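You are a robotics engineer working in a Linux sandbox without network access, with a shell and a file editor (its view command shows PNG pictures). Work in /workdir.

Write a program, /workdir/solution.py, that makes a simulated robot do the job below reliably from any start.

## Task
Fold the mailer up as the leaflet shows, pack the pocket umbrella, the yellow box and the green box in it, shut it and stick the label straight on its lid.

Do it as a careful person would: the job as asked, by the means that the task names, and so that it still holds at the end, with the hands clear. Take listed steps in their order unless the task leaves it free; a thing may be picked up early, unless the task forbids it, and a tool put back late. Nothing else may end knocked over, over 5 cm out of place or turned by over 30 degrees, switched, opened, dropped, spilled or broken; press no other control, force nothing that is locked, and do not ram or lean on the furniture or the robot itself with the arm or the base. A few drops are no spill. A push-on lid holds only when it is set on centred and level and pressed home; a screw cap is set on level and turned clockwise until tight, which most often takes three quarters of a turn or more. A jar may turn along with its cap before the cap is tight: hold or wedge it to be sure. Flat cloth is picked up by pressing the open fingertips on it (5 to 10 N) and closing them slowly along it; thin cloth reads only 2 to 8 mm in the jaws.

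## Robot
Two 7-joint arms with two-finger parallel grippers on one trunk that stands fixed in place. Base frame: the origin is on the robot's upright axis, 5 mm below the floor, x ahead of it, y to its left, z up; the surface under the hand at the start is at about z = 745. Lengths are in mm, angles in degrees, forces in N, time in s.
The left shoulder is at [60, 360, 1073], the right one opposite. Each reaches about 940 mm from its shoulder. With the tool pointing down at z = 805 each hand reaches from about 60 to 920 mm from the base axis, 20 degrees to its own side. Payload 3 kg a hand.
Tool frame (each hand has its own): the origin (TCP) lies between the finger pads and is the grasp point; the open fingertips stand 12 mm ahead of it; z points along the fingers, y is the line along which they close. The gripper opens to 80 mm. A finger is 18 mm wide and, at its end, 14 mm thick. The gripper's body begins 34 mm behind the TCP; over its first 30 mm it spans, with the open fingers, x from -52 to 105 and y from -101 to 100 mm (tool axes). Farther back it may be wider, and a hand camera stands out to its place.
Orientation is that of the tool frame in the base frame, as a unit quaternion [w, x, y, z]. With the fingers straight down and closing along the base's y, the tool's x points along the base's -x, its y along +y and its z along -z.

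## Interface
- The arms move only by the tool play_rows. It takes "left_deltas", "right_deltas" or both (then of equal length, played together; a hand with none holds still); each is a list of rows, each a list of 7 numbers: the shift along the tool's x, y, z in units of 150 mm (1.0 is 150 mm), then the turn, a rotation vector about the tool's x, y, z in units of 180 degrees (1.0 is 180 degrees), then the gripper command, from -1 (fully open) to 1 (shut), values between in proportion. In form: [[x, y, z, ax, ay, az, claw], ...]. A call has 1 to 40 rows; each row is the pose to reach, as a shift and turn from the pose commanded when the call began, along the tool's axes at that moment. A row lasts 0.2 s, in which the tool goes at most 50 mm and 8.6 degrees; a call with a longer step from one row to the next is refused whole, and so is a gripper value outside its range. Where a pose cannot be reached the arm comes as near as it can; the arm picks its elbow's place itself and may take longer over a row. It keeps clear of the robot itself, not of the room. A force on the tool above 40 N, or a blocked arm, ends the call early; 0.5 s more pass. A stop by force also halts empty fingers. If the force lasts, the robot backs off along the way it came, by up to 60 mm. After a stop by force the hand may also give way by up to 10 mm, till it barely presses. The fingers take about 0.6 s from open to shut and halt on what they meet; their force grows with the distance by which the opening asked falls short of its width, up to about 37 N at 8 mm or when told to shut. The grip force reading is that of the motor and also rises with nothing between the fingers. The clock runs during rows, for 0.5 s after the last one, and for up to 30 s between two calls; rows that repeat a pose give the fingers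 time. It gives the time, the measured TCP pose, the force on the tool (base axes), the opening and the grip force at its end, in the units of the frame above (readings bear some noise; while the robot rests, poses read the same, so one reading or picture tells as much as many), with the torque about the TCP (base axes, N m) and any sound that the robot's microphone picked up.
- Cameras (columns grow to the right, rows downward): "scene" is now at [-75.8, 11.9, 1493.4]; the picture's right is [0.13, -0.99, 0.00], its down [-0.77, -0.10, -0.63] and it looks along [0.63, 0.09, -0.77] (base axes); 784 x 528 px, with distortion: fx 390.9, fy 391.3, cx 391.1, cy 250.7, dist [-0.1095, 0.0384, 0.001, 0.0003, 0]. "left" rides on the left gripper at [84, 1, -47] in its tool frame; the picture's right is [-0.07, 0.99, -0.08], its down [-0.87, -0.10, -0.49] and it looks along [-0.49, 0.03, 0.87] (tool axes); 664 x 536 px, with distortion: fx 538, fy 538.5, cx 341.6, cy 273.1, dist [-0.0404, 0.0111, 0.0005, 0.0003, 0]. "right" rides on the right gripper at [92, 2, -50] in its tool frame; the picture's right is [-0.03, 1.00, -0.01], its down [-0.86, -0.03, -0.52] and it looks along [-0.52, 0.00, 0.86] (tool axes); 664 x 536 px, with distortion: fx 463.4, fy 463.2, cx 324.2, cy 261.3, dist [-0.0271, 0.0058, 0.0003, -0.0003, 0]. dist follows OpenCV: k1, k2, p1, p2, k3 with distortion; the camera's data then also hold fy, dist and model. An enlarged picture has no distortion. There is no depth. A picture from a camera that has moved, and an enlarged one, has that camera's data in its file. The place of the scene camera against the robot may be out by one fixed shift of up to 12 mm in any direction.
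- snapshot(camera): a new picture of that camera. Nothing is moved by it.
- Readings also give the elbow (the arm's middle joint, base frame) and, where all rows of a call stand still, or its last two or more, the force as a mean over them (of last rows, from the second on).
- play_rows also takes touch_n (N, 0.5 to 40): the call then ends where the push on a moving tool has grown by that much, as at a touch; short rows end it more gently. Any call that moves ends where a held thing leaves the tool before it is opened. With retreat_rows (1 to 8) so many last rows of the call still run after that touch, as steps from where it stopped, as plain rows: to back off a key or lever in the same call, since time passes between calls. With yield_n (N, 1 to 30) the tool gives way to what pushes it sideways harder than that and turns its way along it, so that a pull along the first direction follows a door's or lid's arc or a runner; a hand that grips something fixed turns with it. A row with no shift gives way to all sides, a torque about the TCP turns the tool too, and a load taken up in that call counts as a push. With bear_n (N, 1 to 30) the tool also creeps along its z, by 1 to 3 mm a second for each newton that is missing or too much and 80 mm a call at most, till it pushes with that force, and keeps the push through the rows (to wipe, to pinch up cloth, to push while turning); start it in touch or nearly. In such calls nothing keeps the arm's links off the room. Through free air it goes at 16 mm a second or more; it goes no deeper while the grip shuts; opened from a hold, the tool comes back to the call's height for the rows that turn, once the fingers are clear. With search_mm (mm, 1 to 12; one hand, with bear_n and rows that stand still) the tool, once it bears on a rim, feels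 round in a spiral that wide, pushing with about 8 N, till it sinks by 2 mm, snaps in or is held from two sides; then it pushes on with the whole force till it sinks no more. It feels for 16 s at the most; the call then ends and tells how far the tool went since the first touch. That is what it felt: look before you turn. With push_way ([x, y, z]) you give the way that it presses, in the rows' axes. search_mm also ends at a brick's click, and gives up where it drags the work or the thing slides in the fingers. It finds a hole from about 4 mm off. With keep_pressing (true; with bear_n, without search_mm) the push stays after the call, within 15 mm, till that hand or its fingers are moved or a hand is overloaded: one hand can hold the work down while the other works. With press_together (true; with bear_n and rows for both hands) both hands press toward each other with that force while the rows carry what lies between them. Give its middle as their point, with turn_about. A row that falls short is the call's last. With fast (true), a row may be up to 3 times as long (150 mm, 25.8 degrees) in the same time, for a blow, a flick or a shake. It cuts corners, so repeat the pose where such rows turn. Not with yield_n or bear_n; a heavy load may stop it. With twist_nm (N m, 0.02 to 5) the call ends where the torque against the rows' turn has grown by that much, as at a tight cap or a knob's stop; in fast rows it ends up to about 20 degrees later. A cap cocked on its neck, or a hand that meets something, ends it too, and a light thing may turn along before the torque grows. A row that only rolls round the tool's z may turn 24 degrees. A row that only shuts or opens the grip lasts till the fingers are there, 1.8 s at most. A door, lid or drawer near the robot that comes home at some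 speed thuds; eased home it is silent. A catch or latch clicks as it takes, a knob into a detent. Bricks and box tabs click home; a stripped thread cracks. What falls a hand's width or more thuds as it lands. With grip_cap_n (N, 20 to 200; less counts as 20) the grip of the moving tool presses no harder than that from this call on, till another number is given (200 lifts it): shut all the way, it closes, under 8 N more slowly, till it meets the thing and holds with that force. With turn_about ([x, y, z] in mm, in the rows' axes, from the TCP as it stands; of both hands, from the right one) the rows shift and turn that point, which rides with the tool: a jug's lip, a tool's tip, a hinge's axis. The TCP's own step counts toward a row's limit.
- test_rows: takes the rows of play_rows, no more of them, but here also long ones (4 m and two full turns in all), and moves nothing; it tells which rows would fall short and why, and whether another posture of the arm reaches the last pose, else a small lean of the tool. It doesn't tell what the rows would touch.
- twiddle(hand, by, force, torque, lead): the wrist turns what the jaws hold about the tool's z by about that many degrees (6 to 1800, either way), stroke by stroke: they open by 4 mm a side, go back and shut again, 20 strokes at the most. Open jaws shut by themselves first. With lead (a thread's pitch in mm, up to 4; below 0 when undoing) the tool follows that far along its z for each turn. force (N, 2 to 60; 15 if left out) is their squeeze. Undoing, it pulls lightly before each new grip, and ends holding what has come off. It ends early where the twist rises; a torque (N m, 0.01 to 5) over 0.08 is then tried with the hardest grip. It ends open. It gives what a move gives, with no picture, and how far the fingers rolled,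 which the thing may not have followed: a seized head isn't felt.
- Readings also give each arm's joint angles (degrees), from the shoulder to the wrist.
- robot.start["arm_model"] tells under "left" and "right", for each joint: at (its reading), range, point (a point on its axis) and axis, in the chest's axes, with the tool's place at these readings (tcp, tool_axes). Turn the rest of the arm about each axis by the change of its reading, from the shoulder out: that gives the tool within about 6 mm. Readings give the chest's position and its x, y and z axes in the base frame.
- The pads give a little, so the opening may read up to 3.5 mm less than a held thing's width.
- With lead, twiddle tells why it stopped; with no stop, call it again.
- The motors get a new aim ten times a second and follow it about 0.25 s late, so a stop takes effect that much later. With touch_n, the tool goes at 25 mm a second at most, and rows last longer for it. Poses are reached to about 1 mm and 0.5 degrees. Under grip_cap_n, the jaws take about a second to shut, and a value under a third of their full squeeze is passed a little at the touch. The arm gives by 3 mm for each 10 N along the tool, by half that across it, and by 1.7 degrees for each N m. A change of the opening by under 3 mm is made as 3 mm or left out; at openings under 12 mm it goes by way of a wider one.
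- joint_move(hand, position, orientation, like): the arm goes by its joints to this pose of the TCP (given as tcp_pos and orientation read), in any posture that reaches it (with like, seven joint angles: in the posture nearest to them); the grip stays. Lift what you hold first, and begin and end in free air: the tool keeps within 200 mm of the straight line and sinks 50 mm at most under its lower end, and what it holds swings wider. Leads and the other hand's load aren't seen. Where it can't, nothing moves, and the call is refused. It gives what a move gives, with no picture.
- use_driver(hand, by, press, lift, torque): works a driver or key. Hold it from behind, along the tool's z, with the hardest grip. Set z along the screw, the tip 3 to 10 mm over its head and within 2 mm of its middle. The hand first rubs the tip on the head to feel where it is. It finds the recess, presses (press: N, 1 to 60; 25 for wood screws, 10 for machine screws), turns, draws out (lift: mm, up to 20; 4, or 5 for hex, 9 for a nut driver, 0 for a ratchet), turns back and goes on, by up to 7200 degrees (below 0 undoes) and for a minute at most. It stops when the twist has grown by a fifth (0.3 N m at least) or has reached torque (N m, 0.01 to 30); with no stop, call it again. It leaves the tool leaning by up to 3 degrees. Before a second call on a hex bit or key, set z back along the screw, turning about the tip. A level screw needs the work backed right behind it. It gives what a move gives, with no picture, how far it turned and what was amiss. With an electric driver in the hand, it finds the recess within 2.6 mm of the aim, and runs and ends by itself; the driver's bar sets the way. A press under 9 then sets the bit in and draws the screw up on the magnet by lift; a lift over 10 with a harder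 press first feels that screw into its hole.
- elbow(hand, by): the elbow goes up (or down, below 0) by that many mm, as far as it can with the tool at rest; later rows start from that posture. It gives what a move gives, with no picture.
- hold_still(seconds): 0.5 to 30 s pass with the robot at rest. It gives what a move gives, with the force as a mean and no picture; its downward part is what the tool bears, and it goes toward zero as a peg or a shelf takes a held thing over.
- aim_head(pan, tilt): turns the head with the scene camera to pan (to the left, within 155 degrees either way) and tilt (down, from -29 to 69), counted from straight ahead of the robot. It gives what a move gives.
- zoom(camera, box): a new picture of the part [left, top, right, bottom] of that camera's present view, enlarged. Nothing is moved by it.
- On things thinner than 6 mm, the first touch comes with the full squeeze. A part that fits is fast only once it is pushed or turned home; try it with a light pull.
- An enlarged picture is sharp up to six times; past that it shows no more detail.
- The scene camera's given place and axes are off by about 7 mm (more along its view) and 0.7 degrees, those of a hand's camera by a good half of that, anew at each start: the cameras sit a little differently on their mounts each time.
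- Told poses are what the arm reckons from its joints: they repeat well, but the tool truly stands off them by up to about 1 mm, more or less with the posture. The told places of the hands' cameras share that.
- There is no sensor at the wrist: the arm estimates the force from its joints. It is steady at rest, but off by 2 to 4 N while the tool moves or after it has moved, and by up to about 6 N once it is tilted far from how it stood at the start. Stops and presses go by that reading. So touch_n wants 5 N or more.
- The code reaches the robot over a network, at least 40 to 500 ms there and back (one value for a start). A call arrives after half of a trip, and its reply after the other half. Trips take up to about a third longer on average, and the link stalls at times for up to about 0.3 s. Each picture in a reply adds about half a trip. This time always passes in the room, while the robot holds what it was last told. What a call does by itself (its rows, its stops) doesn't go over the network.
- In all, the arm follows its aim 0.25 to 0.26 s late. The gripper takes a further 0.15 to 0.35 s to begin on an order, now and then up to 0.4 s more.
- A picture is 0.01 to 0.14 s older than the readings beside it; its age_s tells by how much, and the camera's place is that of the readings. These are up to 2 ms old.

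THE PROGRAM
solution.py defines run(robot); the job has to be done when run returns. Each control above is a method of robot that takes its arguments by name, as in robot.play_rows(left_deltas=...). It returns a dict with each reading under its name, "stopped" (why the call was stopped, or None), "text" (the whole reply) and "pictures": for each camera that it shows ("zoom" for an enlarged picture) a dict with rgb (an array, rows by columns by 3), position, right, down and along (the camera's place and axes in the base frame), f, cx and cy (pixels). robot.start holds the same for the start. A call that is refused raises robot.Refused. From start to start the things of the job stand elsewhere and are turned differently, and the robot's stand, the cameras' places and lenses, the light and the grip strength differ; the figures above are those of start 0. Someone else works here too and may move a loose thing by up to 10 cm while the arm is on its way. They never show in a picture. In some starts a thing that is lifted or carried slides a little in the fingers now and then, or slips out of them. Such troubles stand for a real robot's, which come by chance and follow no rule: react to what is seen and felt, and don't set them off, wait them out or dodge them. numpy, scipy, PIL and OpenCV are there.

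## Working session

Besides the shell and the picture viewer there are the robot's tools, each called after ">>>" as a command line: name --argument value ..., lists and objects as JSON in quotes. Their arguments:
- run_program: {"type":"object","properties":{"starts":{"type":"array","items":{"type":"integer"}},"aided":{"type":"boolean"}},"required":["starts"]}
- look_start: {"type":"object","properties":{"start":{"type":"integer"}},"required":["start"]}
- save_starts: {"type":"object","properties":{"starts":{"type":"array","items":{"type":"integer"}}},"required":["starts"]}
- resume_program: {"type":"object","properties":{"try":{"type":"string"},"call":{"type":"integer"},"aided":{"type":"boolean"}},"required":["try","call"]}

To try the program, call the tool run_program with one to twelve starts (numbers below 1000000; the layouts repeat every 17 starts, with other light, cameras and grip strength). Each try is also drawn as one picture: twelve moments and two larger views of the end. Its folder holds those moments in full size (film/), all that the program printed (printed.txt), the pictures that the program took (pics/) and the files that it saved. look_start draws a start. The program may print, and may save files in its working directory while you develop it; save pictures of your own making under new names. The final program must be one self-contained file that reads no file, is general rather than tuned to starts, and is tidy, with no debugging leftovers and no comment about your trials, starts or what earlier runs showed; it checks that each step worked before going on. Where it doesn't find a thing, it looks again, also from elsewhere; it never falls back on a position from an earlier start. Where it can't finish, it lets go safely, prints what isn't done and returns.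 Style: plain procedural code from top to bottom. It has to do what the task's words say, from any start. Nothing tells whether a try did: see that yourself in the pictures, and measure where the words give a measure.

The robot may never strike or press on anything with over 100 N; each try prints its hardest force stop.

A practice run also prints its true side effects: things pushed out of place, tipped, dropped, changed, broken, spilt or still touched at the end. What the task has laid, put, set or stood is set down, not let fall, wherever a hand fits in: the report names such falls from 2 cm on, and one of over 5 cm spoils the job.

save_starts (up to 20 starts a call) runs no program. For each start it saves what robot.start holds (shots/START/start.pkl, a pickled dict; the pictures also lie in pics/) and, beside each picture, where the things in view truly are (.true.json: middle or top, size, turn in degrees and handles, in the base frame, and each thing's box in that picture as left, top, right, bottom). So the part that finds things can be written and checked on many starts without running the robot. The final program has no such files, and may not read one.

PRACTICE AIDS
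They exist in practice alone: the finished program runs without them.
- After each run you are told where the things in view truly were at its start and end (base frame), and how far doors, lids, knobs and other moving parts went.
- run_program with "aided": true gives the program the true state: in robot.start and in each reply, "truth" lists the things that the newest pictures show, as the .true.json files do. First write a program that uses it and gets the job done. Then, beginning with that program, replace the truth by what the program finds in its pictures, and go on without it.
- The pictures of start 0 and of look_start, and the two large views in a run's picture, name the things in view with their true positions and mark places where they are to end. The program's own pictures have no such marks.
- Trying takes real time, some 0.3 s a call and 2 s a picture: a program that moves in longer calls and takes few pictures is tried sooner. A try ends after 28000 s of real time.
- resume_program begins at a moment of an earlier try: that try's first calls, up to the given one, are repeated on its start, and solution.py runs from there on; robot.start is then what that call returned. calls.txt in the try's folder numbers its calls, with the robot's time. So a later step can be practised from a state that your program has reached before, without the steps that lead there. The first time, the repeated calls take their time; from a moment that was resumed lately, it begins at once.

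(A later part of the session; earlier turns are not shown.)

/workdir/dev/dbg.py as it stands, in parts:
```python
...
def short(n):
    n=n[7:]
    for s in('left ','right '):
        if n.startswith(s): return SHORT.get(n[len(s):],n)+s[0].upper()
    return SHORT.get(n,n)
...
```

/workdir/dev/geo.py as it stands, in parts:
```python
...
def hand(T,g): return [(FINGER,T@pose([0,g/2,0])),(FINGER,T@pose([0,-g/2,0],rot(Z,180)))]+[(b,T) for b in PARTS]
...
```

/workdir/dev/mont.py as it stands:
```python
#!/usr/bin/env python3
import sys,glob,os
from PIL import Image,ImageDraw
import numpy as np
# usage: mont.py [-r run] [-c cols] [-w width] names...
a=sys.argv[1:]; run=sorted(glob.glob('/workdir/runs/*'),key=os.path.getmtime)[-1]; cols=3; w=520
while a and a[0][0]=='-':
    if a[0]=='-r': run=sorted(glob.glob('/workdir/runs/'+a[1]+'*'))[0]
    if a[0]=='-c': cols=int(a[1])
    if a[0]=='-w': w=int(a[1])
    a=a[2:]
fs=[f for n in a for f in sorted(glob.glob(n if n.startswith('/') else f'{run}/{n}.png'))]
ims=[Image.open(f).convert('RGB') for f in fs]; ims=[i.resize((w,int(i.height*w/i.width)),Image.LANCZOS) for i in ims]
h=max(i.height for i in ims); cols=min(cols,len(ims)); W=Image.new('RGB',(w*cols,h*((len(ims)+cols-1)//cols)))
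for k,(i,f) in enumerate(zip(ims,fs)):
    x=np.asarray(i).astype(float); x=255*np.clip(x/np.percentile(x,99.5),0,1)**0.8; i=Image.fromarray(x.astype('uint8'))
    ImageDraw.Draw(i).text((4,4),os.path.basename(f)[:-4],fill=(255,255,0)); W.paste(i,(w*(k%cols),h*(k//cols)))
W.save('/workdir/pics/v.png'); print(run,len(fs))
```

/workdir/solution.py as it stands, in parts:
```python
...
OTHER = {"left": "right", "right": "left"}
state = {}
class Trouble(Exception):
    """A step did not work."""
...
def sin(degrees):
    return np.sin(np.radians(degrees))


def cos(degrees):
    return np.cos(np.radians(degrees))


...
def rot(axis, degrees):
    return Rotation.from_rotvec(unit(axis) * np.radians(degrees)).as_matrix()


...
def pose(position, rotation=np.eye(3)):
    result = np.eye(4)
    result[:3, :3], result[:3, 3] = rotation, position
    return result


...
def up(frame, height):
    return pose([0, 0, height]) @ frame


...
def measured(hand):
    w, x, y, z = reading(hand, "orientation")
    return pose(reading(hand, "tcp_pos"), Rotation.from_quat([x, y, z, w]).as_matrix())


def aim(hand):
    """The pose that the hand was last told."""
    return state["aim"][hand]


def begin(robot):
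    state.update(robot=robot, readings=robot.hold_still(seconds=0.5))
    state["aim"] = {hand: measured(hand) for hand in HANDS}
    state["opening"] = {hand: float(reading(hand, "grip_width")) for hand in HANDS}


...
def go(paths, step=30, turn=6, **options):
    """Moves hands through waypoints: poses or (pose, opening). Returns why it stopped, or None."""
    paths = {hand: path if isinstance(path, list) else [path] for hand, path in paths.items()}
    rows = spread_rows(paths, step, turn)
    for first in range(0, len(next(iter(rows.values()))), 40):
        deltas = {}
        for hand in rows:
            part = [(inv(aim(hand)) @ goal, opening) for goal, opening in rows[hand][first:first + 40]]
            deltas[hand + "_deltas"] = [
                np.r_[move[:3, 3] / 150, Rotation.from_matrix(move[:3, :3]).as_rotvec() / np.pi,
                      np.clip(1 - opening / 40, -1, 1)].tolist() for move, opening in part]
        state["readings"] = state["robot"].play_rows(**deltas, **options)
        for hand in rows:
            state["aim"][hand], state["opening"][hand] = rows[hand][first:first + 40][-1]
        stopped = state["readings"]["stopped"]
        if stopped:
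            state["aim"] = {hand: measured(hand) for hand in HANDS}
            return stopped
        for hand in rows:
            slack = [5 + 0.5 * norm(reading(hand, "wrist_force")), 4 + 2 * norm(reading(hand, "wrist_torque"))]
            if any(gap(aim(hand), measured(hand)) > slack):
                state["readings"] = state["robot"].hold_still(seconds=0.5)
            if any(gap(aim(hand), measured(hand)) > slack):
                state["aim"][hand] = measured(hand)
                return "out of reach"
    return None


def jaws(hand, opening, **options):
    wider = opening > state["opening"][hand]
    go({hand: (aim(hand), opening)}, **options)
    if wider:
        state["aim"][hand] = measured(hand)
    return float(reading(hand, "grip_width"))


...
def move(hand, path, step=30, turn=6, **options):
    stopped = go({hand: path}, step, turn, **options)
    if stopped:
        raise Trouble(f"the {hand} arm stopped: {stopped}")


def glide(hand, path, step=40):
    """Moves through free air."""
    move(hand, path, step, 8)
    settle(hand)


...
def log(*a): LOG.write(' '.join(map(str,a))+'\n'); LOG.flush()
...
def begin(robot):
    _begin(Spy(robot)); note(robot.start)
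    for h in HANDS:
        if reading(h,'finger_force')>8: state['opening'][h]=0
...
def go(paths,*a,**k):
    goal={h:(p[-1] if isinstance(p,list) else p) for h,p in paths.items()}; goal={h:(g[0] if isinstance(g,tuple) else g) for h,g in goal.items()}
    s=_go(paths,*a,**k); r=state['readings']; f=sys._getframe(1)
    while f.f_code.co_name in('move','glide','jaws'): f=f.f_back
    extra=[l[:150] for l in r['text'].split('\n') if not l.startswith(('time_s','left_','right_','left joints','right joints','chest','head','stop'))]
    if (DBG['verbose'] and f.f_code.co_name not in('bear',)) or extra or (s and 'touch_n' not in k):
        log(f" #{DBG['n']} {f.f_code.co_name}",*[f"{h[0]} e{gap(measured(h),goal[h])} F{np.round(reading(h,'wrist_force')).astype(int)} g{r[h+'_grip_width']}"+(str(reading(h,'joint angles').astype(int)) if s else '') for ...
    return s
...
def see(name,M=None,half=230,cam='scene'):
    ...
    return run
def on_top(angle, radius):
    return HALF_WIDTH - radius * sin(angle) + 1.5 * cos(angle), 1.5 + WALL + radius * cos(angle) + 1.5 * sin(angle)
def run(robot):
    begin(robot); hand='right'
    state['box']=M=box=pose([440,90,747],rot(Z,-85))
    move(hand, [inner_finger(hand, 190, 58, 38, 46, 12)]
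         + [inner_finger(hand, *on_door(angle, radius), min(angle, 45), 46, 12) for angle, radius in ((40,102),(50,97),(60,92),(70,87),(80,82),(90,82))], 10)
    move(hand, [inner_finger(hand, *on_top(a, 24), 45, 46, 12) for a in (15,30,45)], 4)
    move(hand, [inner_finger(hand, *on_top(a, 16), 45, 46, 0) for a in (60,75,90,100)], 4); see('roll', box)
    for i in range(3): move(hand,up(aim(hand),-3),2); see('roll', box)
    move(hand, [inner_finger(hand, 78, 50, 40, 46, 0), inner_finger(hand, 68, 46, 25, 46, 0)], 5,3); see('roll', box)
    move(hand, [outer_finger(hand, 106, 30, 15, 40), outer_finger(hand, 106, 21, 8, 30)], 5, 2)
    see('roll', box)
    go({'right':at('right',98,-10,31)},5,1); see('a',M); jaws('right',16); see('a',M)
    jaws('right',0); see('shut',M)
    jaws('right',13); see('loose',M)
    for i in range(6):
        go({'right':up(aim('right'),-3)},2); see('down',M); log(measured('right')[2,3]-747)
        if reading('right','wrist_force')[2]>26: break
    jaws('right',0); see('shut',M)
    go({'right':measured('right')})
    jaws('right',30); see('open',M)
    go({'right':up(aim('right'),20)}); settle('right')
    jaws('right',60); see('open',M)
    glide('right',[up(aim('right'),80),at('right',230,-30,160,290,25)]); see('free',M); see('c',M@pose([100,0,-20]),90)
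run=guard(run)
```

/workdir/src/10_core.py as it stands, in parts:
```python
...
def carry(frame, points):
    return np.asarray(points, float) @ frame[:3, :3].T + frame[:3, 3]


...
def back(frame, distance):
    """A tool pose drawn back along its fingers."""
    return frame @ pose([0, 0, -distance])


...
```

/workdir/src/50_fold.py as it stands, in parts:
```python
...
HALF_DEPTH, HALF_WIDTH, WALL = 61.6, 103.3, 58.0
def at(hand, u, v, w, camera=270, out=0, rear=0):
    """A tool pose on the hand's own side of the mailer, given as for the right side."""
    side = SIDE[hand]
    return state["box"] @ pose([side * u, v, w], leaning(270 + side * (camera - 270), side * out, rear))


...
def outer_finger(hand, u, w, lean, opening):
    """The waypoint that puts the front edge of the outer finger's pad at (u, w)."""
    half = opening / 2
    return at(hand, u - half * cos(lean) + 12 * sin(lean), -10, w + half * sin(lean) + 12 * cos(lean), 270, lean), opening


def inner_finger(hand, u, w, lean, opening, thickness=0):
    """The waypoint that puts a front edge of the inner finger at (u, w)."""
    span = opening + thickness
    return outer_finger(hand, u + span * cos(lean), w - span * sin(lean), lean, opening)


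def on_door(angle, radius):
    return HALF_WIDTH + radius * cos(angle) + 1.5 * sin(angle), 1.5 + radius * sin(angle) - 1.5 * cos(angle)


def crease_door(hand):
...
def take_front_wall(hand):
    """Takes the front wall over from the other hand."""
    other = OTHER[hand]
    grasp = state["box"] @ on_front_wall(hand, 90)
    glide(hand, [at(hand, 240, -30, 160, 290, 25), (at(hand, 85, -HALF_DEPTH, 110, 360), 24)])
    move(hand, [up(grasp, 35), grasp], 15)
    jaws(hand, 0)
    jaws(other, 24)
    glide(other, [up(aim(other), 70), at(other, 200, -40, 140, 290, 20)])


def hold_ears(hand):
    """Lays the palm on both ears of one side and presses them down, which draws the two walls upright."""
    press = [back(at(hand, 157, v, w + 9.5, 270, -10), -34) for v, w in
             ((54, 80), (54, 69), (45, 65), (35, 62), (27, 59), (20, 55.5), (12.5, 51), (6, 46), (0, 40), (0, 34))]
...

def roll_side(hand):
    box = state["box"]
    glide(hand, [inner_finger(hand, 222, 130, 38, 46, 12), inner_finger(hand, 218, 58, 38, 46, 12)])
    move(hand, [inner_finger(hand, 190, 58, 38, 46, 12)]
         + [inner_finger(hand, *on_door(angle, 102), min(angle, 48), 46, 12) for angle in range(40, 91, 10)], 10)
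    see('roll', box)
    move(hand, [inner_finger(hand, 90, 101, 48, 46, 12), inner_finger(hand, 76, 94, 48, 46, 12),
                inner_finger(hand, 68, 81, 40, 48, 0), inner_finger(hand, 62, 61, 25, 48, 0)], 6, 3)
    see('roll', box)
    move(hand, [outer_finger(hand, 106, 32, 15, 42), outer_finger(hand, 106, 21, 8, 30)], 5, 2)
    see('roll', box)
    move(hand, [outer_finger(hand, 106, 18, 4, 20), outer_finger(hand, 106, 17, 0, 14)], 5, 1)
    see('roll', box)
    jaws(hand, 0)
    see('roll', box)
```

>>> resume_program --try "037_start14" --call 76 --aided true

```text
start 14: the program ran to its end; ended at 214 s after 47 calls; force stops 2, the hardest at 64 N; side effects: none; picture: runs/042_start14/film.png
truly, at the start (base frame, mm): mailer middle [429.0, -67.0, 748.0], turned -90.0 degrees; pocket umbrella middle [711.0, 260.0, 760.0], turned 83.0 degrees; mailer inside top [433.0, -67.0, 750.0], turned -90.0 degrees; yellow box middle [376.0, -401.0, 758.0], turned 104.0 degrees; green box middle [483.0, 343.0, 759.0], turned 50.0 degrees; label middle [503.0, -400.0, 822.0], turned -118.0 degrees; mailer right back ear middle [519.0, -194.0, 748.0], turned to 0.0 degrees (shut 90.0, open 0.0); label feeder middle [537.0, -418.0, 784.0], turned -118.0 degrees; mailer right inner wall middle [430.0, -264.0, 748.0], turned to 0.0 degrees (shut 90.0, open 0.0); mailer right wall top middle [430.0, -232.0, 748.0], turned to 0.0 degrees (shut 90.0, open 0.0); mailer right lid wing middle [610.0, -180.0, 748.0], turned to 0.0 degrees (shut 90.0, open 0.0); mailer right outer wall middle [430.0, -200.0, 748.0], turned to 0.0 degrees (shut 90.0, open 0.0); mailer back wall middle [520.0, -67.0, 748.0], turned to -0.0 degrees (shut 90.0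, open 0.0); mailer right front ear middle [340.0, -195.0, 748.0], turned to -0.0 degrees (shut 90.0, open 0.0); mailer lid middle [609.0, -66.0, 748.0], turned to -0.0 degrees (shut 90.0, open 0.0); mailer left back ear middle [518.0, 60.0, 748.0], turned to 0.0 degrees (shut 90.0, open 0.0)
truly, at the end (base frame, mm): mailer middle [441.0, 94.0, 748.0], turned -85.0 degrees; pocket umbrella middle [711.0, 260.0, 760.0], turned 83.0 degrees; mailer inside top [445.0, 94.0, 750.0], turned -85.0 degrees; yellow box middle [376.0, -401.0, 758.0], turned 104.0 degrees; green box middle [485.0, 361.0, 759.0], turned 43.0 degrees; label middle [504.0, -401.0, 822.0], turned -118.0 degrees; mailer left wall top middle [426.0, 258.0, 748.0], turned to 0.9 degrees (shut 90.0, open 0.0); mailer left outer wall middle [429.0, 226.0, 748.0], turned to 0.2 degrees (shut 90.0, open 0.0); mailer left inner wall middle [423.0, 290.0, 749.0], turned to 0.0 degrees (shut 90.0, open 0.0); mailer left back ear middle [466.0, 199.0, 776.0], turned to 84.4 degrees (shut 90.0, open 0.0); mailer left front ear middle [396.0, 193.0, 777.0], turned to 83.0 degrees (shut 90.0, open 0.0); mailer left lid wing middle [495.0, 213.0, 867.0], turned to -1.4 degrees (shut 90.0, open 0.0); mailer right lid wing middle [517.0, -13.0, 867.0], turned to -1.3 degrees (shut 90.0, open 0.0); mailer back wall middle [503.0, 100.0, 777.0], turned to 89.0 degrees (shut 90.0, open 0.0); mailer front wall middle [379.0, 88.0, 777.0], turned to 87.2 degrees (shut 90.0, open 0.0); mailer right wall top middle [451.0, -6.0, 806.0], turned to 89.2 degrees (shut 90.0, open 0.0)
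truly, parts that move: mailer right back ear turns from 90 (shut) to 0 (open) degrees: 0 at the start, 0 to 95.3 on the way, 89.5 at the end; mailer right inner wall turns from 90 (shut) to 0 (open) degrees: 0 at the start, 0 to 104.6 on the way, 90.1 at the end; mailer right wall top turns from 90 (shut) to 0 (open) degrees: 0 at the start, 0 to 91.1 on the way, 89.2 at the end; mailer right lid wing turns from 90 (shut) to 0 (open) degrees: 0 at the start, -1.3 to 0 on the way, -1.3 at the end; mailer right outer wall turns from 90 (shut) to 0 (open) degrees: 0 at the start, 0 to 90.6 on the way, 89.5 at the end; mailer back wall turns from 90 (shut) to 0 (open) degrees: -0 at the start, -0 to 89 on the way, 89 at the end; mailer right front ear turns from 90 (shut) to 0 (open) degrees: -0 at the start, -0 to 94.9 on the way, 89.5 at the end; mailer lid turns from 90 (shut) to 0 (open) degrees: -0 at the start, -0 to -0 on the way, -0 at the end
```

```bash
cd /workdir && dev/lg && python3 dev/mont.py -c 3 -w 500 '*free' '*c'
```

```text
/workdir/runs/042_start14
 #2 run r e[0.4 0.3] F[ 0 -6 -1] g45.8  
 #3 run r e[2.2 0.1] F[-3 -8  2] g45.8  
 #4 run r e[6.5 0.6] F[ -7 -13  14] g46.7  
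#6 pic 01roll beL=85 feL=86 beR=94 feR=93 H3R=8 H1R=90 H2R=66 [([440.0, 92.0, 748.0], -85.0, 0)]
 #7 run r e[8.2 1. ] F[ -6 -14  19] g46.9  
#8 pic 02roll beL=85 feL=86 beR=90 feR=90 H3R=11 H1R=90 H2R=69 [([440.0, 92.0, 748.0], -85.0, 0)]
 #9 run r e[10.3  1.3] F[ -7 -15  24] g47.3  
#10 pic 03roll beL=85 feL=86 beR=90 feR=90 H3R=14 H1R=90 H2R=71 [([440.0, 92.0, 748.0], -85.0, 0)]
 #11 run r e[11.5  1.5] F[ -8 -15  28] g47.8  
#12 pic 04roll beL=85 feL=86 beR=90 feR=90 H3R=25 H1R=90 H2R=73 [([440.0, 92.0, 748.0], -85.0, 0)]
 #13 run r e[1.7 0.2] F[-1  0  1] g46.3  
#14 pic 05roll beL=85 feL=86 beR=90 feR=90 H3R=48 H1R=89 H2R=72 [([440.0, 92.0, 748.0], -85.0, 0)]
 #15 run r e[1.  0.1] F[1 2 2] g30.1  
#16 pic 06roll beL=85 feL=86 beR=90 feR=90 H3R=80 H1R=89 H2R=74 [([440.0, 92.0, 748.0], -85.0, 0)]
 #17 run r e[0.4 0.1] F[0 2 0] g30.0  
#18 pic 07a beL=85 feL=85 beR=90 feR=90 H3R=91 H1R=89 H2R=74 [([440.0, 92.0, 748.0], -85.0, 0)]
 #19 run r e[1.1 0.3] F[ 0  3 -2] g16.4  
#20 pic 08a beL=84 feL=85 beR=90 feR=90 H3R=98 H1R=89 H2R=74 [([441.0, 91.0, 748.0], -85.0, 0)]
 #21 run r e[0.9 0.3] F[ 0  0 -1] g9.4[ 76  32 -29 130  36  25  11] stopped in row 1 (left hand): the force on the tool passed its limit at 64 N (th 
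#22 pic 09shut beL=85 feL=85 beR=90 feR=90 H3R=105 H1R=90 H2R=76 [([440.0, 92.0, 748.0], -85.0, 0)]
 #23 run r e[0.5 0.4] F[ 0 -1 -1] g13.3  
#24 pic 10loose beL=85 feL=85 beR=90 feR=90 H3R=104 H1R=90 H2R=75 [([440.0, 92.0, 748.0], -85.0, 0)]
 #25 run r e[0.9 0.2] F[0 0 0] g13.3  
#26 pic 11down beL=85 feL=85 beR=90 feR=90 H3R=104 H1R=90 H2R=75 [([440.0, 92.0, 748.0], -85.0, 0)]
28.299999999999955
 #27 run r e[3.  0.4] F[-1 -1  6] g13.3  ['heard: click, click']
#28 pic 12down beL=85 feL=85 beR=90 feR=90 H3R=99 H1R=90 H2R=80 [([440.0, 92.0, 748.0], -85.0, 0)]
27.399999999999977
 #29 run r e[5.9 0.7] F[-4 -2 14] g13.3  
#30 pic 13down beL=84 feL=85 beR=90 feR=90 H3R=99 H1R=90 H2R=80 [([440.0, 92.0, 748.0], -85.0, 0)]
27.200000000000045
 #31 run r e[8.2 0.7] F[-5 -1 17] g13.3  
#32 pic 14down beL=84 feL=85 beR=90 feR=90 H3R=90 H1R=90 H2R=89 [([440.0, 92.0, 748.0], -85.0, 0)]
26.5
 #33 run r e[11.1  0.8] F[-8 -4 26] g13.3  
#34 pic 15down beL=84 feL=85 beR=90 feR=90 H3R=90 H1R=90 H2R=90 [([440.0, 93.0, 748.0], -85.0, 0)]
26.399999999999977
 #35 run r e[14.   0.9] F[-10  -6  34] g13.3  
#36 pic 16down beL=84 feL=85 beR=90 feR=90 H3R=90 H1R=90 H2R=90 [([440.0, 93.0, 748.0], -85.0, 0)]
26.399999999999977
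 #37 run r e[13.9  0.8] F[-2 -2  2] g9.4[ 75  32 -28 130  37  24  11] stopped in row 1 (right hand): the force on the tool passed its limit at 54 N (t 
#38 pic 17shut beL=84 feL=85 beR=90 feR=90 H3R=90 H1R=90 H2R=90 [([441.0, 94.0, 748.0], -85.0, 0)]
 #39 run r e[0.9 0.2] F[-1 -1 -2] g9.4  
 #40 run r e[0.9 0.2] F[ 0 -1 -2] g30.4  
#41 pic 18open beL=84 feL=84 beR=90 feR=90 H3R=90 H1R=90 H2R=89 [([441.0, 94.0, 748.0], -85.0, 0)]
 #42 run r e[0.7 0. ] F[ 0 -1 -2] g30.4  
 #43 run r e[0.  0.5] F[ 0 -1 -2] g60.4  
#44 pic 19open beL=84 feL=84 beR=90 feR=90 H3R=90 H1R=90 H2R=89 [([441.0, 94.0, 748.0], -85.0, 0)]
 #45 run r e[0.7 0.4] F[ 0 -2 -2] g60.4  
#46 pic 20free b=89 f=87 beL=84 feL=83 H2R=89 [([441.0, 94.0, 748.0], -85.0, 0)]
#47 pic 21c b=89 f=87 beL=84 feL=83 H2R=89 [([441.0, 94.0, 748.0], -85.0, 0)]
/workdir/runs/042_start14 2
```

View /workdir/pics/v.png

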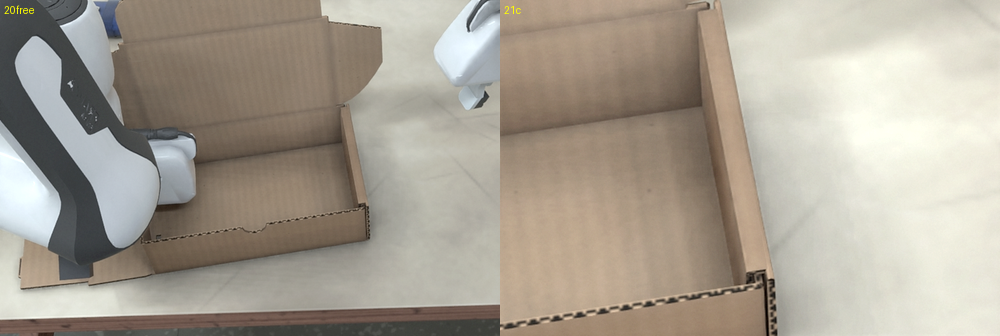

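```bash
cd /workdir
python3 - <<'EOF'
s=open('src/50_fold.py').read()
i=s.index('def roll_side')
s=s[:i]+'''def on_top(angle, radius):
    return HALF_WIDTH - radius * sin(angle) + 1.5 * cos(angle), 1.5 + WALL + radius * cos(angle) + 1.5 * sin(angle)


def roll_side(hand):
    """Raises the outer wall and rolls the inner wall over the ears, between the open fingers."""
    box = state["box"]
    glide(hand, [inner_finger(hand, 222, 130, 38, 46, 12), inner_finger(hand, 218, 58, 38, 46, 12)])
    move(hand, [inner_finger(hand, 190, 58, 38, 46, 12)]
         + [inner_finger(hand, *on_door(angle, max(82, 122 - angle / 2)), min(angle, 45), 46, 12) for angle in range(40, 91, 10)], 10)
    move(hand, [inner_finger(hand, *on_top(angle, 24), 45, 46, 12) for angle in (15, 30, 45)]
         + [inner_finger(hand, *on_top(angle, 16), 45, 46) for angle in (60, 75, 90, 100)], 4)
    see('roll', box)
    move(hand, [inner_finger(hand, 78, 51, 40, 46), inner_finger(hand, 68, 46, 25, 46),
                outer_finger(hand, 107, 30, 15, 40), outer_finger(hand, 107, 22, 8, 30), at(hand, 99, -15, 32)], 5, 3)
    jaws(hand, 13)
    see('roll', box)


def lock_side(hand):
    """Presses the rolled wall down with the palm till its tabs click."""
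    for depth in (20, 17):
        go({hand: at(hand, 99, -15, depth)}, 2)
        clicked = "click" in state["readings"]["text"]
        see('lock', state["box"])
        if clicked:
            break
    go({hand: at(hand, 99, -15, 34)}, 5)
    jaws(hand, 30)
    glide(hand, [at(hand, 99, -15, 100), at(hand, 200, -30, 150, 290, 20)])
    return clicked
'''
s=s.replace("12 * sin(lean), -10, w","12 * sin(lean), -15, w")
s=s.replace('''    jaws(hand, 0)
    jaws(other, 24)
    glide(other, [up(aim(other), 70), at(other, 200, -40, 140, 290, 20)])
''','''    jaws(hand, 0)


def leave_front_wall(hand):
    go({hand: measured(hand)})
    jaws(hand, 24)
    glide(hand, [up(aim(hand), 70), at(hand, 200, -40, 140, 290, 20)])
''').replace('''    """Takes the front wall over from the other hand."""
    other = OTHER[hand]
''','')
open('src/50_fold.py','w').write(s)
EOF
cat > dev/e18.py <<'EOF'
def run(robot):
    begin(robot); hand='right'
    state['box']=M=box=pose([440,91,747],rot(Z,-85))
    roll_side('right')
    go({'left':up(pose([0,0,0])@aim('left'),11)},3); see('relaxed',M)
    log(lock_side('right')); see('free',M)
    glide('left',[up(aim('left'),70),at('left',230,-30,160,290,25)]); see('free',M)
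    take_front_wall('right'); see('held',M)
    crease_door('left'); see('door',M)
    roll_side('left'); log(lock_side('left')); see('free',M)
    leave_front_wall('right'); see('free',M)
EOF
dev/mk e18; sed -i 's/slack = \[5 + 0.5/slack = [15 + 0.5/' solution.py
```

```text
(no output)
```

>>> resume_program --try "037_start14" --call 76 --aided true

```text
start 14: the program ran to its end; ended at 249 s after 51 calls; force stops 0; side effects: none; picture: runs/043_start14/film.png
truly, at the start (base frame, mm): mailer middle [429.0, -67.0, 748.0], turned -90.0 degrees; pocket umbrella middle [711.0, 260.0, 760.0], turned 83.0 degrees; mailer inside top [433.0, -67.0, 750.0], turned -90.0 degrees; yellow box middle [376.0, -401.0, 758.0], turned 104.0 degrees; green box middle [483.0, 343.0, 759.0], turned 50.0 degrees; label middle [503.0, -400.0, 822.0], turned -118.0 degrees; mailer right back ear middle [519.0, -194.0, 748.0], turned to 0.0 degrees (shut 90.0, open 0.0); label feeder middle [537.0, -418.0, 784.0], turned -118.0 degrees; mailer right inner wall middle [430.0, -264.0, 748.0], turned to 0.0 degrees (shut 90.0, open 0.0); mailer right wall top middle [430.0, -232.0, 748.0], turned to 0.0 degrees (shut 90.0, open 0.0); mailer right lid wing middle [610.0, -180.0, 748.0], turned to 0.0 degrees (shut 90.0, open 0.0); mailer right outer wall middle [430.0, -200.0, 748.0], turned to 0.0 degrees (shut 90.0, open 0.0); mailer back wall middle [520.0, -67.0, 748.0], turned to -0.0 degrees (shut 90.0, open 0.0); mailer right front ear middle [340.0, -195.0, 748.0], turned to -0.0 degrees (shut 90.0, open 0.0); mailer lid middle [609.0, -66.0, 748.0], turned to -0.0 degrees (shut 90.0, open 0.0); mailer left back ear middle [518.0, 60.0, 748.0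], turned to 0.0 degrees (shut 90.0, open 0.0)
truly, at the end (base frame, mm): mailer middle [442.0, 73.0, 748.0], turned -85.0 degrees; pocket umbrella middle [711.0, 260.0, 760.0], turned 83.0 degrees; mailer inside top [446.0, 74.0, 750.0], turned -85.0 degrees; yellow box middle [376.0, -401.0, 758.0], turned 104.0 degrees; green box middle [485.0, 358.0, 759.0], turned 44.0 degrees; label middle [504.0, -401.0, 822.0], turned -118.0 degrees; mailer right inner wall middle [452.0, -41.0, 815.0], turned to 61.1 degrees (shut 90.0, open 0.0); mailer right wall top middle [454.0, -66.0, 797.0], turned to 37.6 degrees (shut 90.0, open 0.0); mailer right front ear middle [391.0, -34.0, 787.0], turned to 83.7 degrees (shut 90.0, open 0.0); mailer right outer wall middle [453.0, -48.0, 771.0], turned to 51.2 degrees (shut 90.0, open 0.0); mailer left inner wall middle [424.0, 269.0, 749.0], turned to 0.0 degrees (shut 90.0, open 0.0); mailer right back ear middle [503.0, -23.0, 786.0], turned to 85.4 degrees (shut 90.0, open 0.0); mailer left front ear middle [372.0, 175.0, 786.0], turned to 74.1 degrees (shut 90.0, open 0.0); mailer left wall top middle [427.0, 238.0, 749.0], turned to 0.7 degrees (shut 90.0, open 0.0); mailer left outer wall middle [430.0, 205.0, 748.0], turned to 0.3 degrees (shut 90.0, open 0.0); mailer left back ear middle [485.0, 188.0, 785.0], turned to 67.4 degrees (shut 90.0, open 0.0)
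truly, parts that move: mailer right back ear turns from 90 (shut) to 0 (open) degrees: 0 at the start, 0 to 94.9 on the way, 85.4 at the end; mailer right inner wall turns from 90 (shut) to 0 (open) degrees: 0 at the start, 0 to 107.9 on the way, 61.1 at the end; mailer right wall top turns from 90 (shut) to 0 (open) degrees: 0 at the start, 0 to 70.6 on the way, 37.6 at the end; mailer right lid wing turns from 90 (shut) to 0 (open) degrees: 0 at the start, -1.2 to 0 on the way, -1.2 at the end; mailer right outer wall turns from 90 (shut) to 0 (open) degrees: 0 at the start, 0 to 90.6 on the way, 51.2 at the end; mailer back wall turns from 90 (shut) to 0 (open) degrees: -0 at the start, -0 to 59.8 on the way, 59.4 at the end; mailer right front ear turns from 90 (shut) to 0 (open) degrees: -0 at the start, -0 to 94.5 on the way, 83.7 at the end; mailer lid turns from 90 (shut) to 0 (open) degrees: -0 at the start, -0 to -0 on the way, -0 at the end
```

```bash
cd /workdir && dev/lg && python3 dev/mont.py -c 4 -w 390 '[0-9]*'
```

```text
/workdir/runs/043_start14
 #2 roll_side r e[0.4 0.2] F[-1 -2 -1] g46.1  
 #3 roll_side r e[0.8 0.1] F[-2 -5 -2] g45.8  
 #4 roll_side r e[6.5 0.7] F[ -4 -14  16] g46.6  
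#6 pic 01roll beL=85 feL=86 beR=93 feR=93 H3R=9 H1R=90 H2R=66 [([441.0, 93.0, 748.0], -85.0, 0)]
 #7 roll_side r e[0.8 0.3] F[0 2 1] g30.5  
 #8 roll_side r e[0.8 0.3] F[ 1  2 -1] g13.7  
#9 pic 02roll beL=86 feL=86 beR=90 feR=90 H3R=107 H1R=90 H2R=69 [([441.0, 93.0, 749.0], -85.0, 0)]
 #10 run l e[8. 2.] F[1 1 1] g0.0  
#11 pic 03relaxed beL=82 feL=82 beR=90 feR=90 H3R=108 H1R=90 H2R=67 [([441.0, 91.0, 748.0], -84.0, 0)]
 #12 lock_side r e[8.5 0.4] F[-5 -4 20] g13.4  
#13 pic 04lock beL=82 feL=82 beR=90 feR=90 H3R=104 H1R=90 H2R=70 [([441.0, 91.0, 748.0], -84.0, 0)]
 #14 lock_side r e[11.5  0.4] F[-4 -5 27] g13.6  
#15 pic 05lock beL=82 feL=82 beR=90 feR=90 H3R=104 H1R=90 H2R=71 [([441.0, 91.0, 748.0], -84.0, 0)]
 #16 lock_side r e[0.7 0.3] F[ 0 -1 -2] g13.1[ 76  31 -28 131  35  25  13] stopped in row 5 (right hand): the held thing left the tool; the commanded pose  
 #17 lock_side r e[0.3 0.1] F[ 0  0 -2] g30.4  
 #18 lock_side r e[0.6 0.2] F[ 0 -1 -2] g30.1  
False
#19 pic 06free beL=67 feL=74 beR=85 feR=84 H3R=61 H1R=51 H2R=38 [([442.0, 73.0, 748.0], -85.0, 0)]
 #20 run l e[0.5 0.5] F[ 2 -1 -2] g0.0  
#21 pic 07free feL=74 beR=85 feR=84 H3R=61 H1R=51 H2R=38 [([442.0, 73.0, 748.0], -85.0, 0)]
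 #22 take_front_wall r e[0.4 0.3] F[ 0  0 -1] g24.1  
 #23 take_front_wall r e[0.5 0.3] F[ 1  0 -3] g24.1  
 #24 take_front_wall r e[0.7 0.3] F[ 0  0 -3] g0.0  
#25 pic 08held b=59 f=48 feL=74 beR=85 feR=84 H3R=61 H1R=51 H2R=38 [([442.0, 73.0, 748.0], -85.0, 0)]
 #26 crease_door l e[0.3 0.3] F[2 0 0] g80.0  
 #27 crease_door r e[0.9 0.1] F[ 0  0 -1] g0.0  
 #28 crease_door l e[0.5 0.4] F[ 2 -1 -1] g80.0  
 #29 crease_door r e[0.9 0.2] F[ 0 -1 -1] g0.0  
 #30 crease_door l e[1.2 0.4] F[ 1 -1 -1] g80.0  
 #31 crease_door l e[0.5 0.5] F[ 2 -2 -2] g80.0  
#32 pic 09door b=59 f=48 beR=85 feR=84 H3R=61 H1R=51 H2R=38 [([442.0, 73.0, 748.0], -85.0, 0)]
 #33 roll_side l e[0.4 0.4] F[1 0 0] g46.0  
 #34 roll_side l e[0.9 0.3] F[ 2  0 -2] g46.0  
 #35 roll_side l e[1.1 0.3] F[ 1  0 -1] g46.0  
#36 pic 10roll f=48 beL=67 feL=74 feR=84 H3R=61 H1R=51 H2R=38 [([442.0, 73.0, 748.0], -85.0, 0)]
 #37 roll_side l e[1.  0.3] F[ 1  1 -1] g30.0  
 #38 roll_side l e[0.9 0.3] F[ 1  0 -2] g13.0  
#39 pic 11roll f=48 beL=67 feL=74 feR=84 H3R=61 H1R=51 H2R=38 [([442.0, 73.0, 748.0], -85.0, 0)]
 #40 lock_side l e[1.3 0.3] F[ 0  1 -2] g13.0  
#41 pic 12lock f=48 beL=67 feL=74 feR=84 H3R=61 H1R=51 H2R=38 [([442.0, 73.0, 748.0], -85.0, 0)]
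 #42 lock_side l e[1.6 0.3] F[ 0  1 -1] g13.0  
#43 pic 13lock f=48 beL=67 feL=74 feR=84 H3R=61 H1R=51 H2R=38 [([442.0, 73.0, 748.0], -85.0, 0)]
 #44 lock_side l e[0.8 0.3] F[ 0  0 -1] g13.0  
 #45 lock_side l e[0.8 0.3] F[ 0  0 -1] g30.0  
 #46 lock_side l e[0.6 0.2] F[ 1  0 -1] g30.0  
False
#47 pic 14free b=59 f=48 feL=74 beR=85 feR=84 H3R=61 H1R=51 H2R=38 [([442.0, 73.0, 748.0], -85.0, 0)]
 #48 leave_front_wall r e[0.4 0.1] F[ 0  0 -2] g0.0  
 #49 leave_front_wall r e[0.4 0.2] F[ 0  0 -2] g24.0  
 #50 leave_front_wall r e[0.9 0.5] F[ 0 -1 -1] g24.0  
#51 pic 15free beL=67 feL=74 beR=85 feR=84 H3R=61 H1R=51 H2R=38 [([442.0, 73.0, 748.0], -85.0, 0)]
/workdir/runs/043_start14 15
```

View /workdir/pics/v.png

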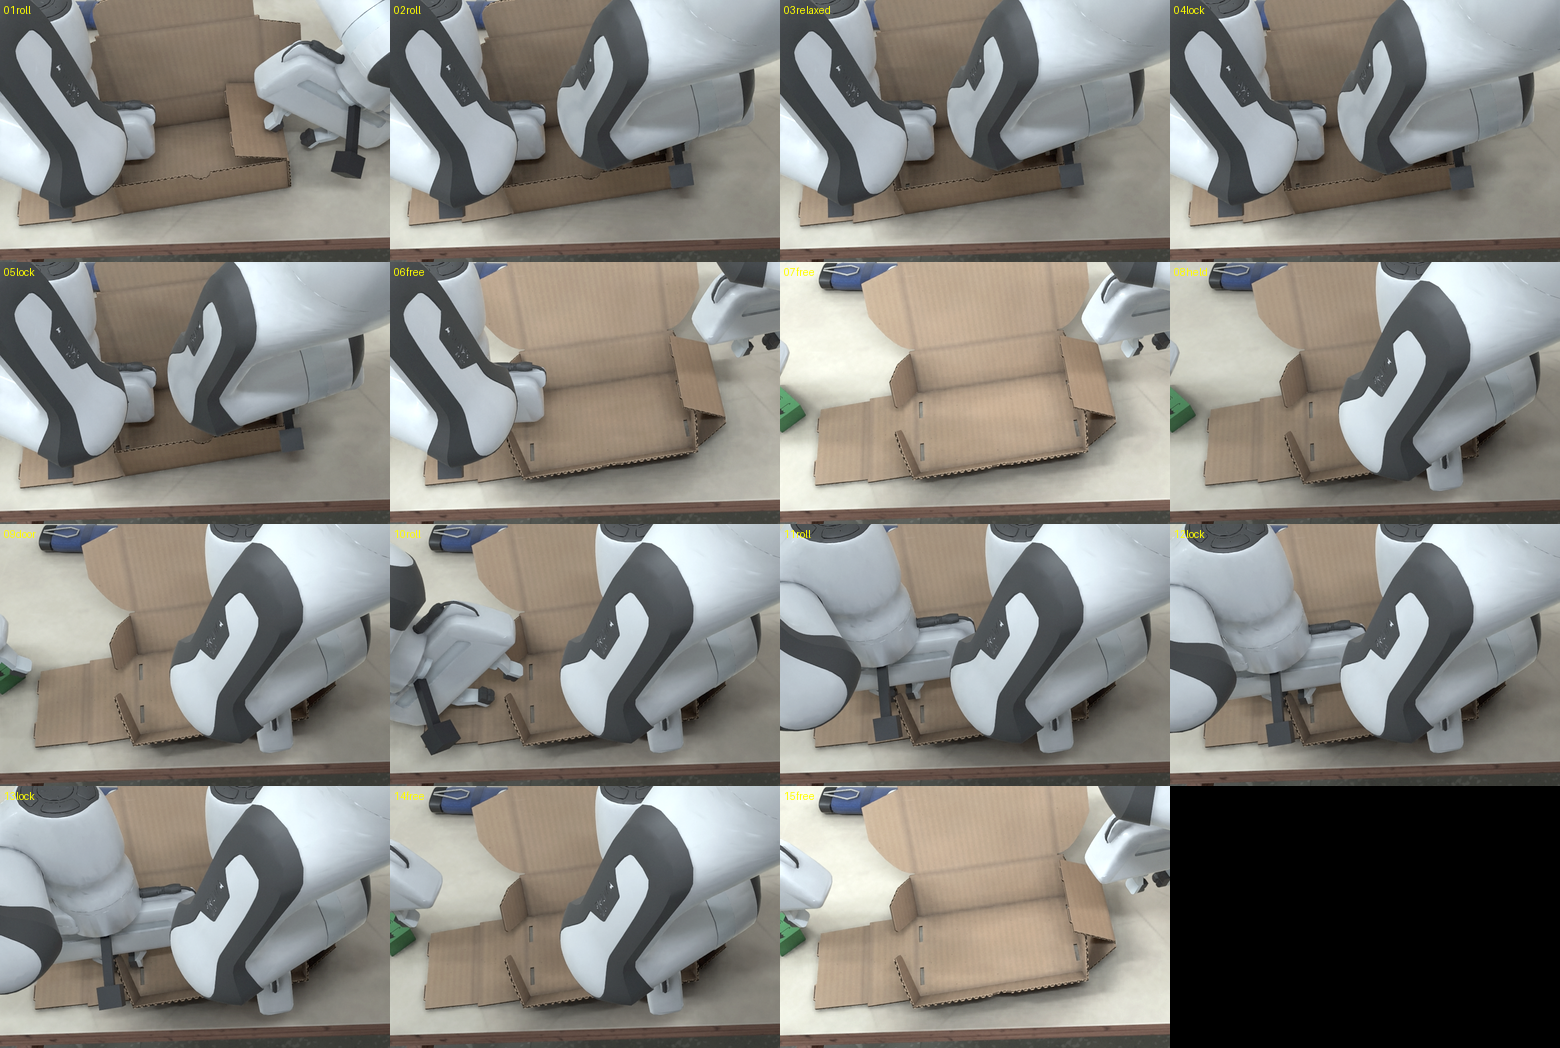

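```bash
cd /workdir && python3 - <<'EOF'
s=open('src/50_fold.py').read()
s=s.replace("on_top(angle, 24), 45, 46, 12)","on_top(angle, 27), 45, 46, 12)").replace("on_top(angle, 16), 45, 46) for angle in (60, 75, 90, 100)]","on_top(angle, 21), 45, 46) for angle in (60, 75, 90, 105, 115)]")
s=s.replace("inner_finger(hand, 78, 51, 40, 46), inner_finger(hand, 68, 46, 25, 46)","inner_finger(hand, 76, 48, 38, 46), inner_finger(hand, 68, 44, 25, 46)")
s=s.replace('''    jaws(hand, 13)
    see('roll', box)
''','''    see('roll', box)
''')
i=s.index('def lock_side')
s=s[:i]+'''def clicked():
    return "click" in state["readings"]["text"]


def lock_side(hand):
    """Squeezes the rolled wall, and presses it down with the palm, till its tabs click."""
    for depth in (22, 19):
        jaws(hand, 0, grip_cap_n=20)
        home = clicked()
        see('shut', state["box"])
        jaws(hand, 13)
        go({hand: at(hand, 99, -15, depth)}, 2)
        home = home or clicked()
        see('lock', state["box"])
        go({hand: at(hand, 99, -15, 32)}, 5)
        if home:
            break
    else:
        raise Trouble("the tabs did not click")
    jaws(hand, 30)
    glide(hand, [at(hand, 99, -15, 100), at(hand, 200, -30, 150, 290, 20)])
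'''
open('src/50_fold.py','w').write(s)
EOF
cat > dev/e18.py <<'EOF'
def run(robot):
    begin(robot); hand='right'
    state['box']=M=box=pose([440,91,747],rot(Z,-85))
    roll_side('right')
    log(lock_side('right')); see('free',M)
    glide('left',[up(aim('left'),70),at('left',230,-30,160,290,25)]); see('free',M)
    take_front_wall('right'); see('held',M)
    crease_door('left'); see('door',M)
    roll_side('left'); log(lock_side('left')); see('free',M)
    leave_front_wall('right'); see('free',M)
EOF
dev/mk e18; sed -i 's/slack = \[5 + 0.5/slack = [15 + 0.5/' solution.py
```

```text
(no output)
```

>>> resume_program --try "037_start14" --call 76 --aided true

```text
start 14: the program ran to its end; ended at 193 s after 20 calls; force stops 0; side effects: um box right inner is still touched; um box left front ear is still touched; um box left back ear is still touched; picture: runs/044_start14/film.png
truly, at the start (base frame, mm): mailer middle [429.0, -67.0, 748.0], turned -90.0 degrees; pocket umbrella middle [711.0, 260.0, 760.0], turned 83.0 degrees; mailer inside top [433.0, -67.0, 750.0], turned -90.0 degrees; yellow box middle [376.0, -401.0, 758.0], turned 104.0 degrees; green box middle [483.0, 343.0, 759.0], turned 50.0 degrees; label middle [503.0, -400.0, 822.0], turned -118.0 degrees; mailer right back ear middle [519.0, -194.0, 748.0], turned to 0.0 degrees (shut 90.0, open 0.0); label feeder middle [537.0, -418.0, 784.0], turned -118.0 degrees; mailer right inner wall middle [430.0, -264.0, 748.0], turned to 0.0 degrees (shut 90.0, open 0.0); mailer right wall top middle [430.0, -232.0, 748.0], turned to 0.0 degrees (shut 90.0, open 0.0); mailer right lid wing middle [610.0, -180.0, 748.0], turned to 0.0 degrees (shut 90.0, open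 0.0); mailer right outer wall middle [430.0, -200.0, 748.0], turned to 0.0 degrees (shut 90.0, open 0.0); mailer back wall middle [520.0, -67.0, 748.0], turned to -0.0 degrees (shut 90.0, open 0.0); mailer right front ear middle [340.0, -195.0, 748.0], turned to -0.0 degrees (shut 90.0, open 0.0); mailer lid middle [609.0, -66.0, 748.0], turned to -0.0 degrees (shut 90.0, open 0.0); mailer left back ear middle [518.0, 60.0, 748.0], turned to 0.0 degrees (shut 90.0, open 0.0)
truly, at the end (base frame, mm): mailer middle [441.0, 92.0, 749.0], turned -85.0 degrees; pocket umbrella middle [711.0, 260.0, 760.0], turned 83.0 degrees; yellow box middle [376.0, -401.0, 758.0], turned 104.0 degrees; green box middle [485.0, 358.0, 759.0], turned 44.0 degrees; mailer right outer wall middle [450.0, -11.0, 780.0], turned to 89.8 degrees (shut 90.0, open 0.0); mailer right inner wall middle [450.0, -3.0, 782.0], turned to 108.2 degrees (shut 90.0, open 0.0); mailer right front ear middle [416.0, -11.0, 778.0], turned to 89.6 degrees (shut 90.0, open 0.0); mailer left wall top middle [426.0, 256.0, 748.0], turned to 0.8 degrees (shut 90.0, open 0.0); mailer left outer wall middle [429.0, 224.0, 748.0], turned to 0.9 degrees (shut 90.0, open 0.0); mailer right wall top middle [450.0, -7.0, 810.0], turned to 69.4 degrees (shut 90.0, open 0.0); mailer left inner wall middle [423.0, 288.0, 749.0], turned to 0.0 degrees (shut 90.0, open 0.0); mailer left back ear middle [465.0, 197.0, 775.0], turned to 84.2 degrees (shut 90.0, open 0.0); mailer left front ear middle [398.0, 191.0, 776.0], turned to 84.8 degrees (shut 90.0, open 0.0); mailer front wall middle [380.0, 87.0, 778.0], turned to 90.5 degrees (shut 90.0, open 0.0); mailer left lid wing middle [491.0, 212.0, 867.0], turned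 to -1.4 degrees (shut 90.0, open 0.0); mailer back wall middle [501.0, 98.0, 779.0], turned to 91.5 degrees (shut 90.0, open 0.0)
truly, parts that move: mailer right back ear turns from 90 (shut) to 0 (open) degrees: 0 at the start, 0 to 89.8 on the way, 89.6 at the end; mailer right inner wall turns from 90 (shut) to 0 (open) degrees: 0 at the start, 0 to 111.2 on the way, 108.2 at the end; mailer right wall top turns from 90 (shut) to 0 (open) degrees: 0 at the start, 0 to 71.4 on the way, 69.4 at the end; mailer right lid wing turns from 90 (shut) to 0 (open) degrees: 0 at the start, 0 to 0 on the way, 0 at the end; mailer right outer wall turns from 90 (shut) to 0 (open) degrees: 0 at the start, 0 to 90.3 on the way, 89.8 at the end; mailer back wall turns from 90 (shut) to 0 (open) degrees: -0 at the start, -0 to 91.5 on the way, 91.5 at the end; mailer right front ear turns from 90 (shut) to 0 (open) degrees: -0 at the start, -0 to 89.8 on the way, 89.6 at the end; mailer lid turns from 90 (shut) to 0 (open) degrees: -0 at the start, -0 to -0 on the way, -0 at the end
```

```bash
cd /workdir && dev/lg && python3 dev/mont.py -c 4 -w 390 '[0-9]*'
```

```text
/workdir/runs/044_start14
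 #2 roll_side r e[0.4 0.2] F[-1 -2 -1] g46.1  
 #3 roll_side r e[0.2 0.2] F[-2 -5 -1] g45.8  
 #4 roll_side r e[5.9 0.7] F[-3 -5 13] g47.0  
#6 pic 01roll beL=86 feL=88 beR=90 feR=90 H3R=45 H1R=90 H2R=69 [([440.0, 93.0, 748.0], -85.0, 0)]
 #7 roll_side r e[0.8 0.3] F[0 2 0] g30.4  
#8 pic 02roll beL=86 feL=88 beR=90 feR=90 H3R=95 H1R=90 H2R=71 [([440.0, 93.0, 748.0], -85.0, 0)]
 #9 lock_side r e[0.7 0.1] F[ 2  2 -1] g9.2  
#10 pic 03shut beL=85 feL=86 beR=90 feR=90 H3R=111 H1R=90 H2R=69 [([441.0, 92.0, 748.0], -85.0, 0)]
 #11 lock_side r e[0.9 0.2] F[ 1  2 -1] g13.4  
 #12 lock_side r e[6.6 0.4] F[-5  0 18] g13.3  
#13 pic 04lock beL=85 feL=86 beR=90 feR=90 H3R=107 H1R=90 H2R=70 [([441.0, 92.0, 748.0], -85.0, 0)]
 #14 lock_side r e[1.1 0.4] F[ 1  4 -2] g13.4  
 #15 lock_side r e[0.7 0.5] F[-1  2 -1] g9.2  
#16 pic 05shut beL=84 feL=85 beR=90 feR=90 H3R=111 H1R=90 H2R=69 [([441.0, 92.0, 749.0], -85.0, 1)]
 #17 lock_side r e[0.6 0.6] F[ 2  2 -2] g13.4  
 #18 lock_side r e[9.6 0.6] F[-5 -3 24] g13.2  
#19 pic 06lock beL=85 feL=85 beR=90 feR=90 H3R=107 H1R=90 H2R=70 [([441.0, 92.0, 748.0], -85.0, 0)]
 #20 lock_side r e[0.5 0. ] F[ 0  1 -2] g13.4  
EXC Trouble('the tabs did not click') [('run', 436), ('lock_side', 368)]
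/workdir/runs/044_start14 6
```

View /workdir/pics/v.png

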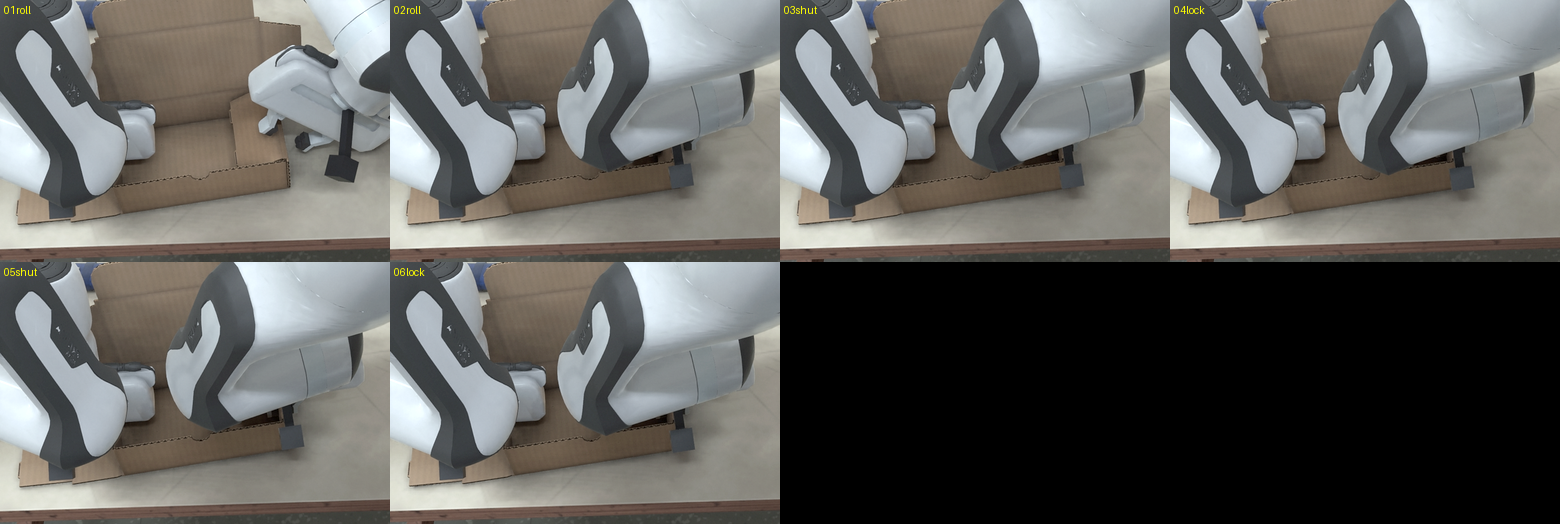

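```bash
cd /workdir && cat >> dev/dbg.py <<'EOF'
def angles(name,M):
    R=state['robot']; T={}
    for cam in('left','right','scene'):
        for t in R.snapshot(camera=cam).get('truth') or []: T[t['name']]=t
    log(f"#{DBG['n']} ang",name,' '.join(f"{short(n)}={t['now']:.1f}" for n,t in sorted(T.items()) if 'now' in t and abs(t['now'])>1.5),[(t['centre'],t['yaw'],t['tilt']) for t in T.values() if t['name']=='mailer'])
EOF
cat > dev/e18.py <<'EOF'
def run(robot):
    begin(robot); hand='right'
    state['box']=M=box=pose([440,91,747],rot(Z,-85))
    state['aim']['left']=back(at('left', 157, 0, 43.5, 270, -10), -34); state['aim']['left'][1,3]-=1
    move('left',[at('left',160,0,16,270,-4),at('left',160,0,15,270,0),at('left',160,0,8,270,0)],3,2); angles('held',M)
    glide(hand, [inner_finger(hand, 222, 130, 38, 46, 12), inner_finger(hand, 218, 58, 38, 46, 12)])
    move(hand, [inner_finger(hand, 190, 58, 38, 46, 12)]
         + [inner_finger(hand, *on_door(angle, max(82, 122 - angle / 2)), min(angle, 45), 46, 12) for angle in range(40, 91, 10)], 10)
    move(hand, [inner_finger(hand, *on_top(angle, 24), 45, 46, 12) for angle in (15, 30, 45)],4)
    for a in (60,75,90,105):
        move(hand,inner_finger(hand, *on_top(a, 17), 45, 46), 4); angles(a,M); log(carry(inv(M)@measured(hand),[[0,23,12],[0,-23,12]]).ravel())
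    see('c',M@pose([100,-20,-10]),70)
    move(hand, [inner_finger(hand, 76, 48, 38, 46), inner_finger(hand, 68, 44, 25, 46),
                outer_finger(hand, 107, 30, 15, 40), outer_finger(hand, 107, 22, 8, 30), at(hand, 99, -15, 32)], 5, 3); angles('in',M)
    lock_side('right'); see('free',M)
EOF
dev/mk e18
```

```text
(no output)
```

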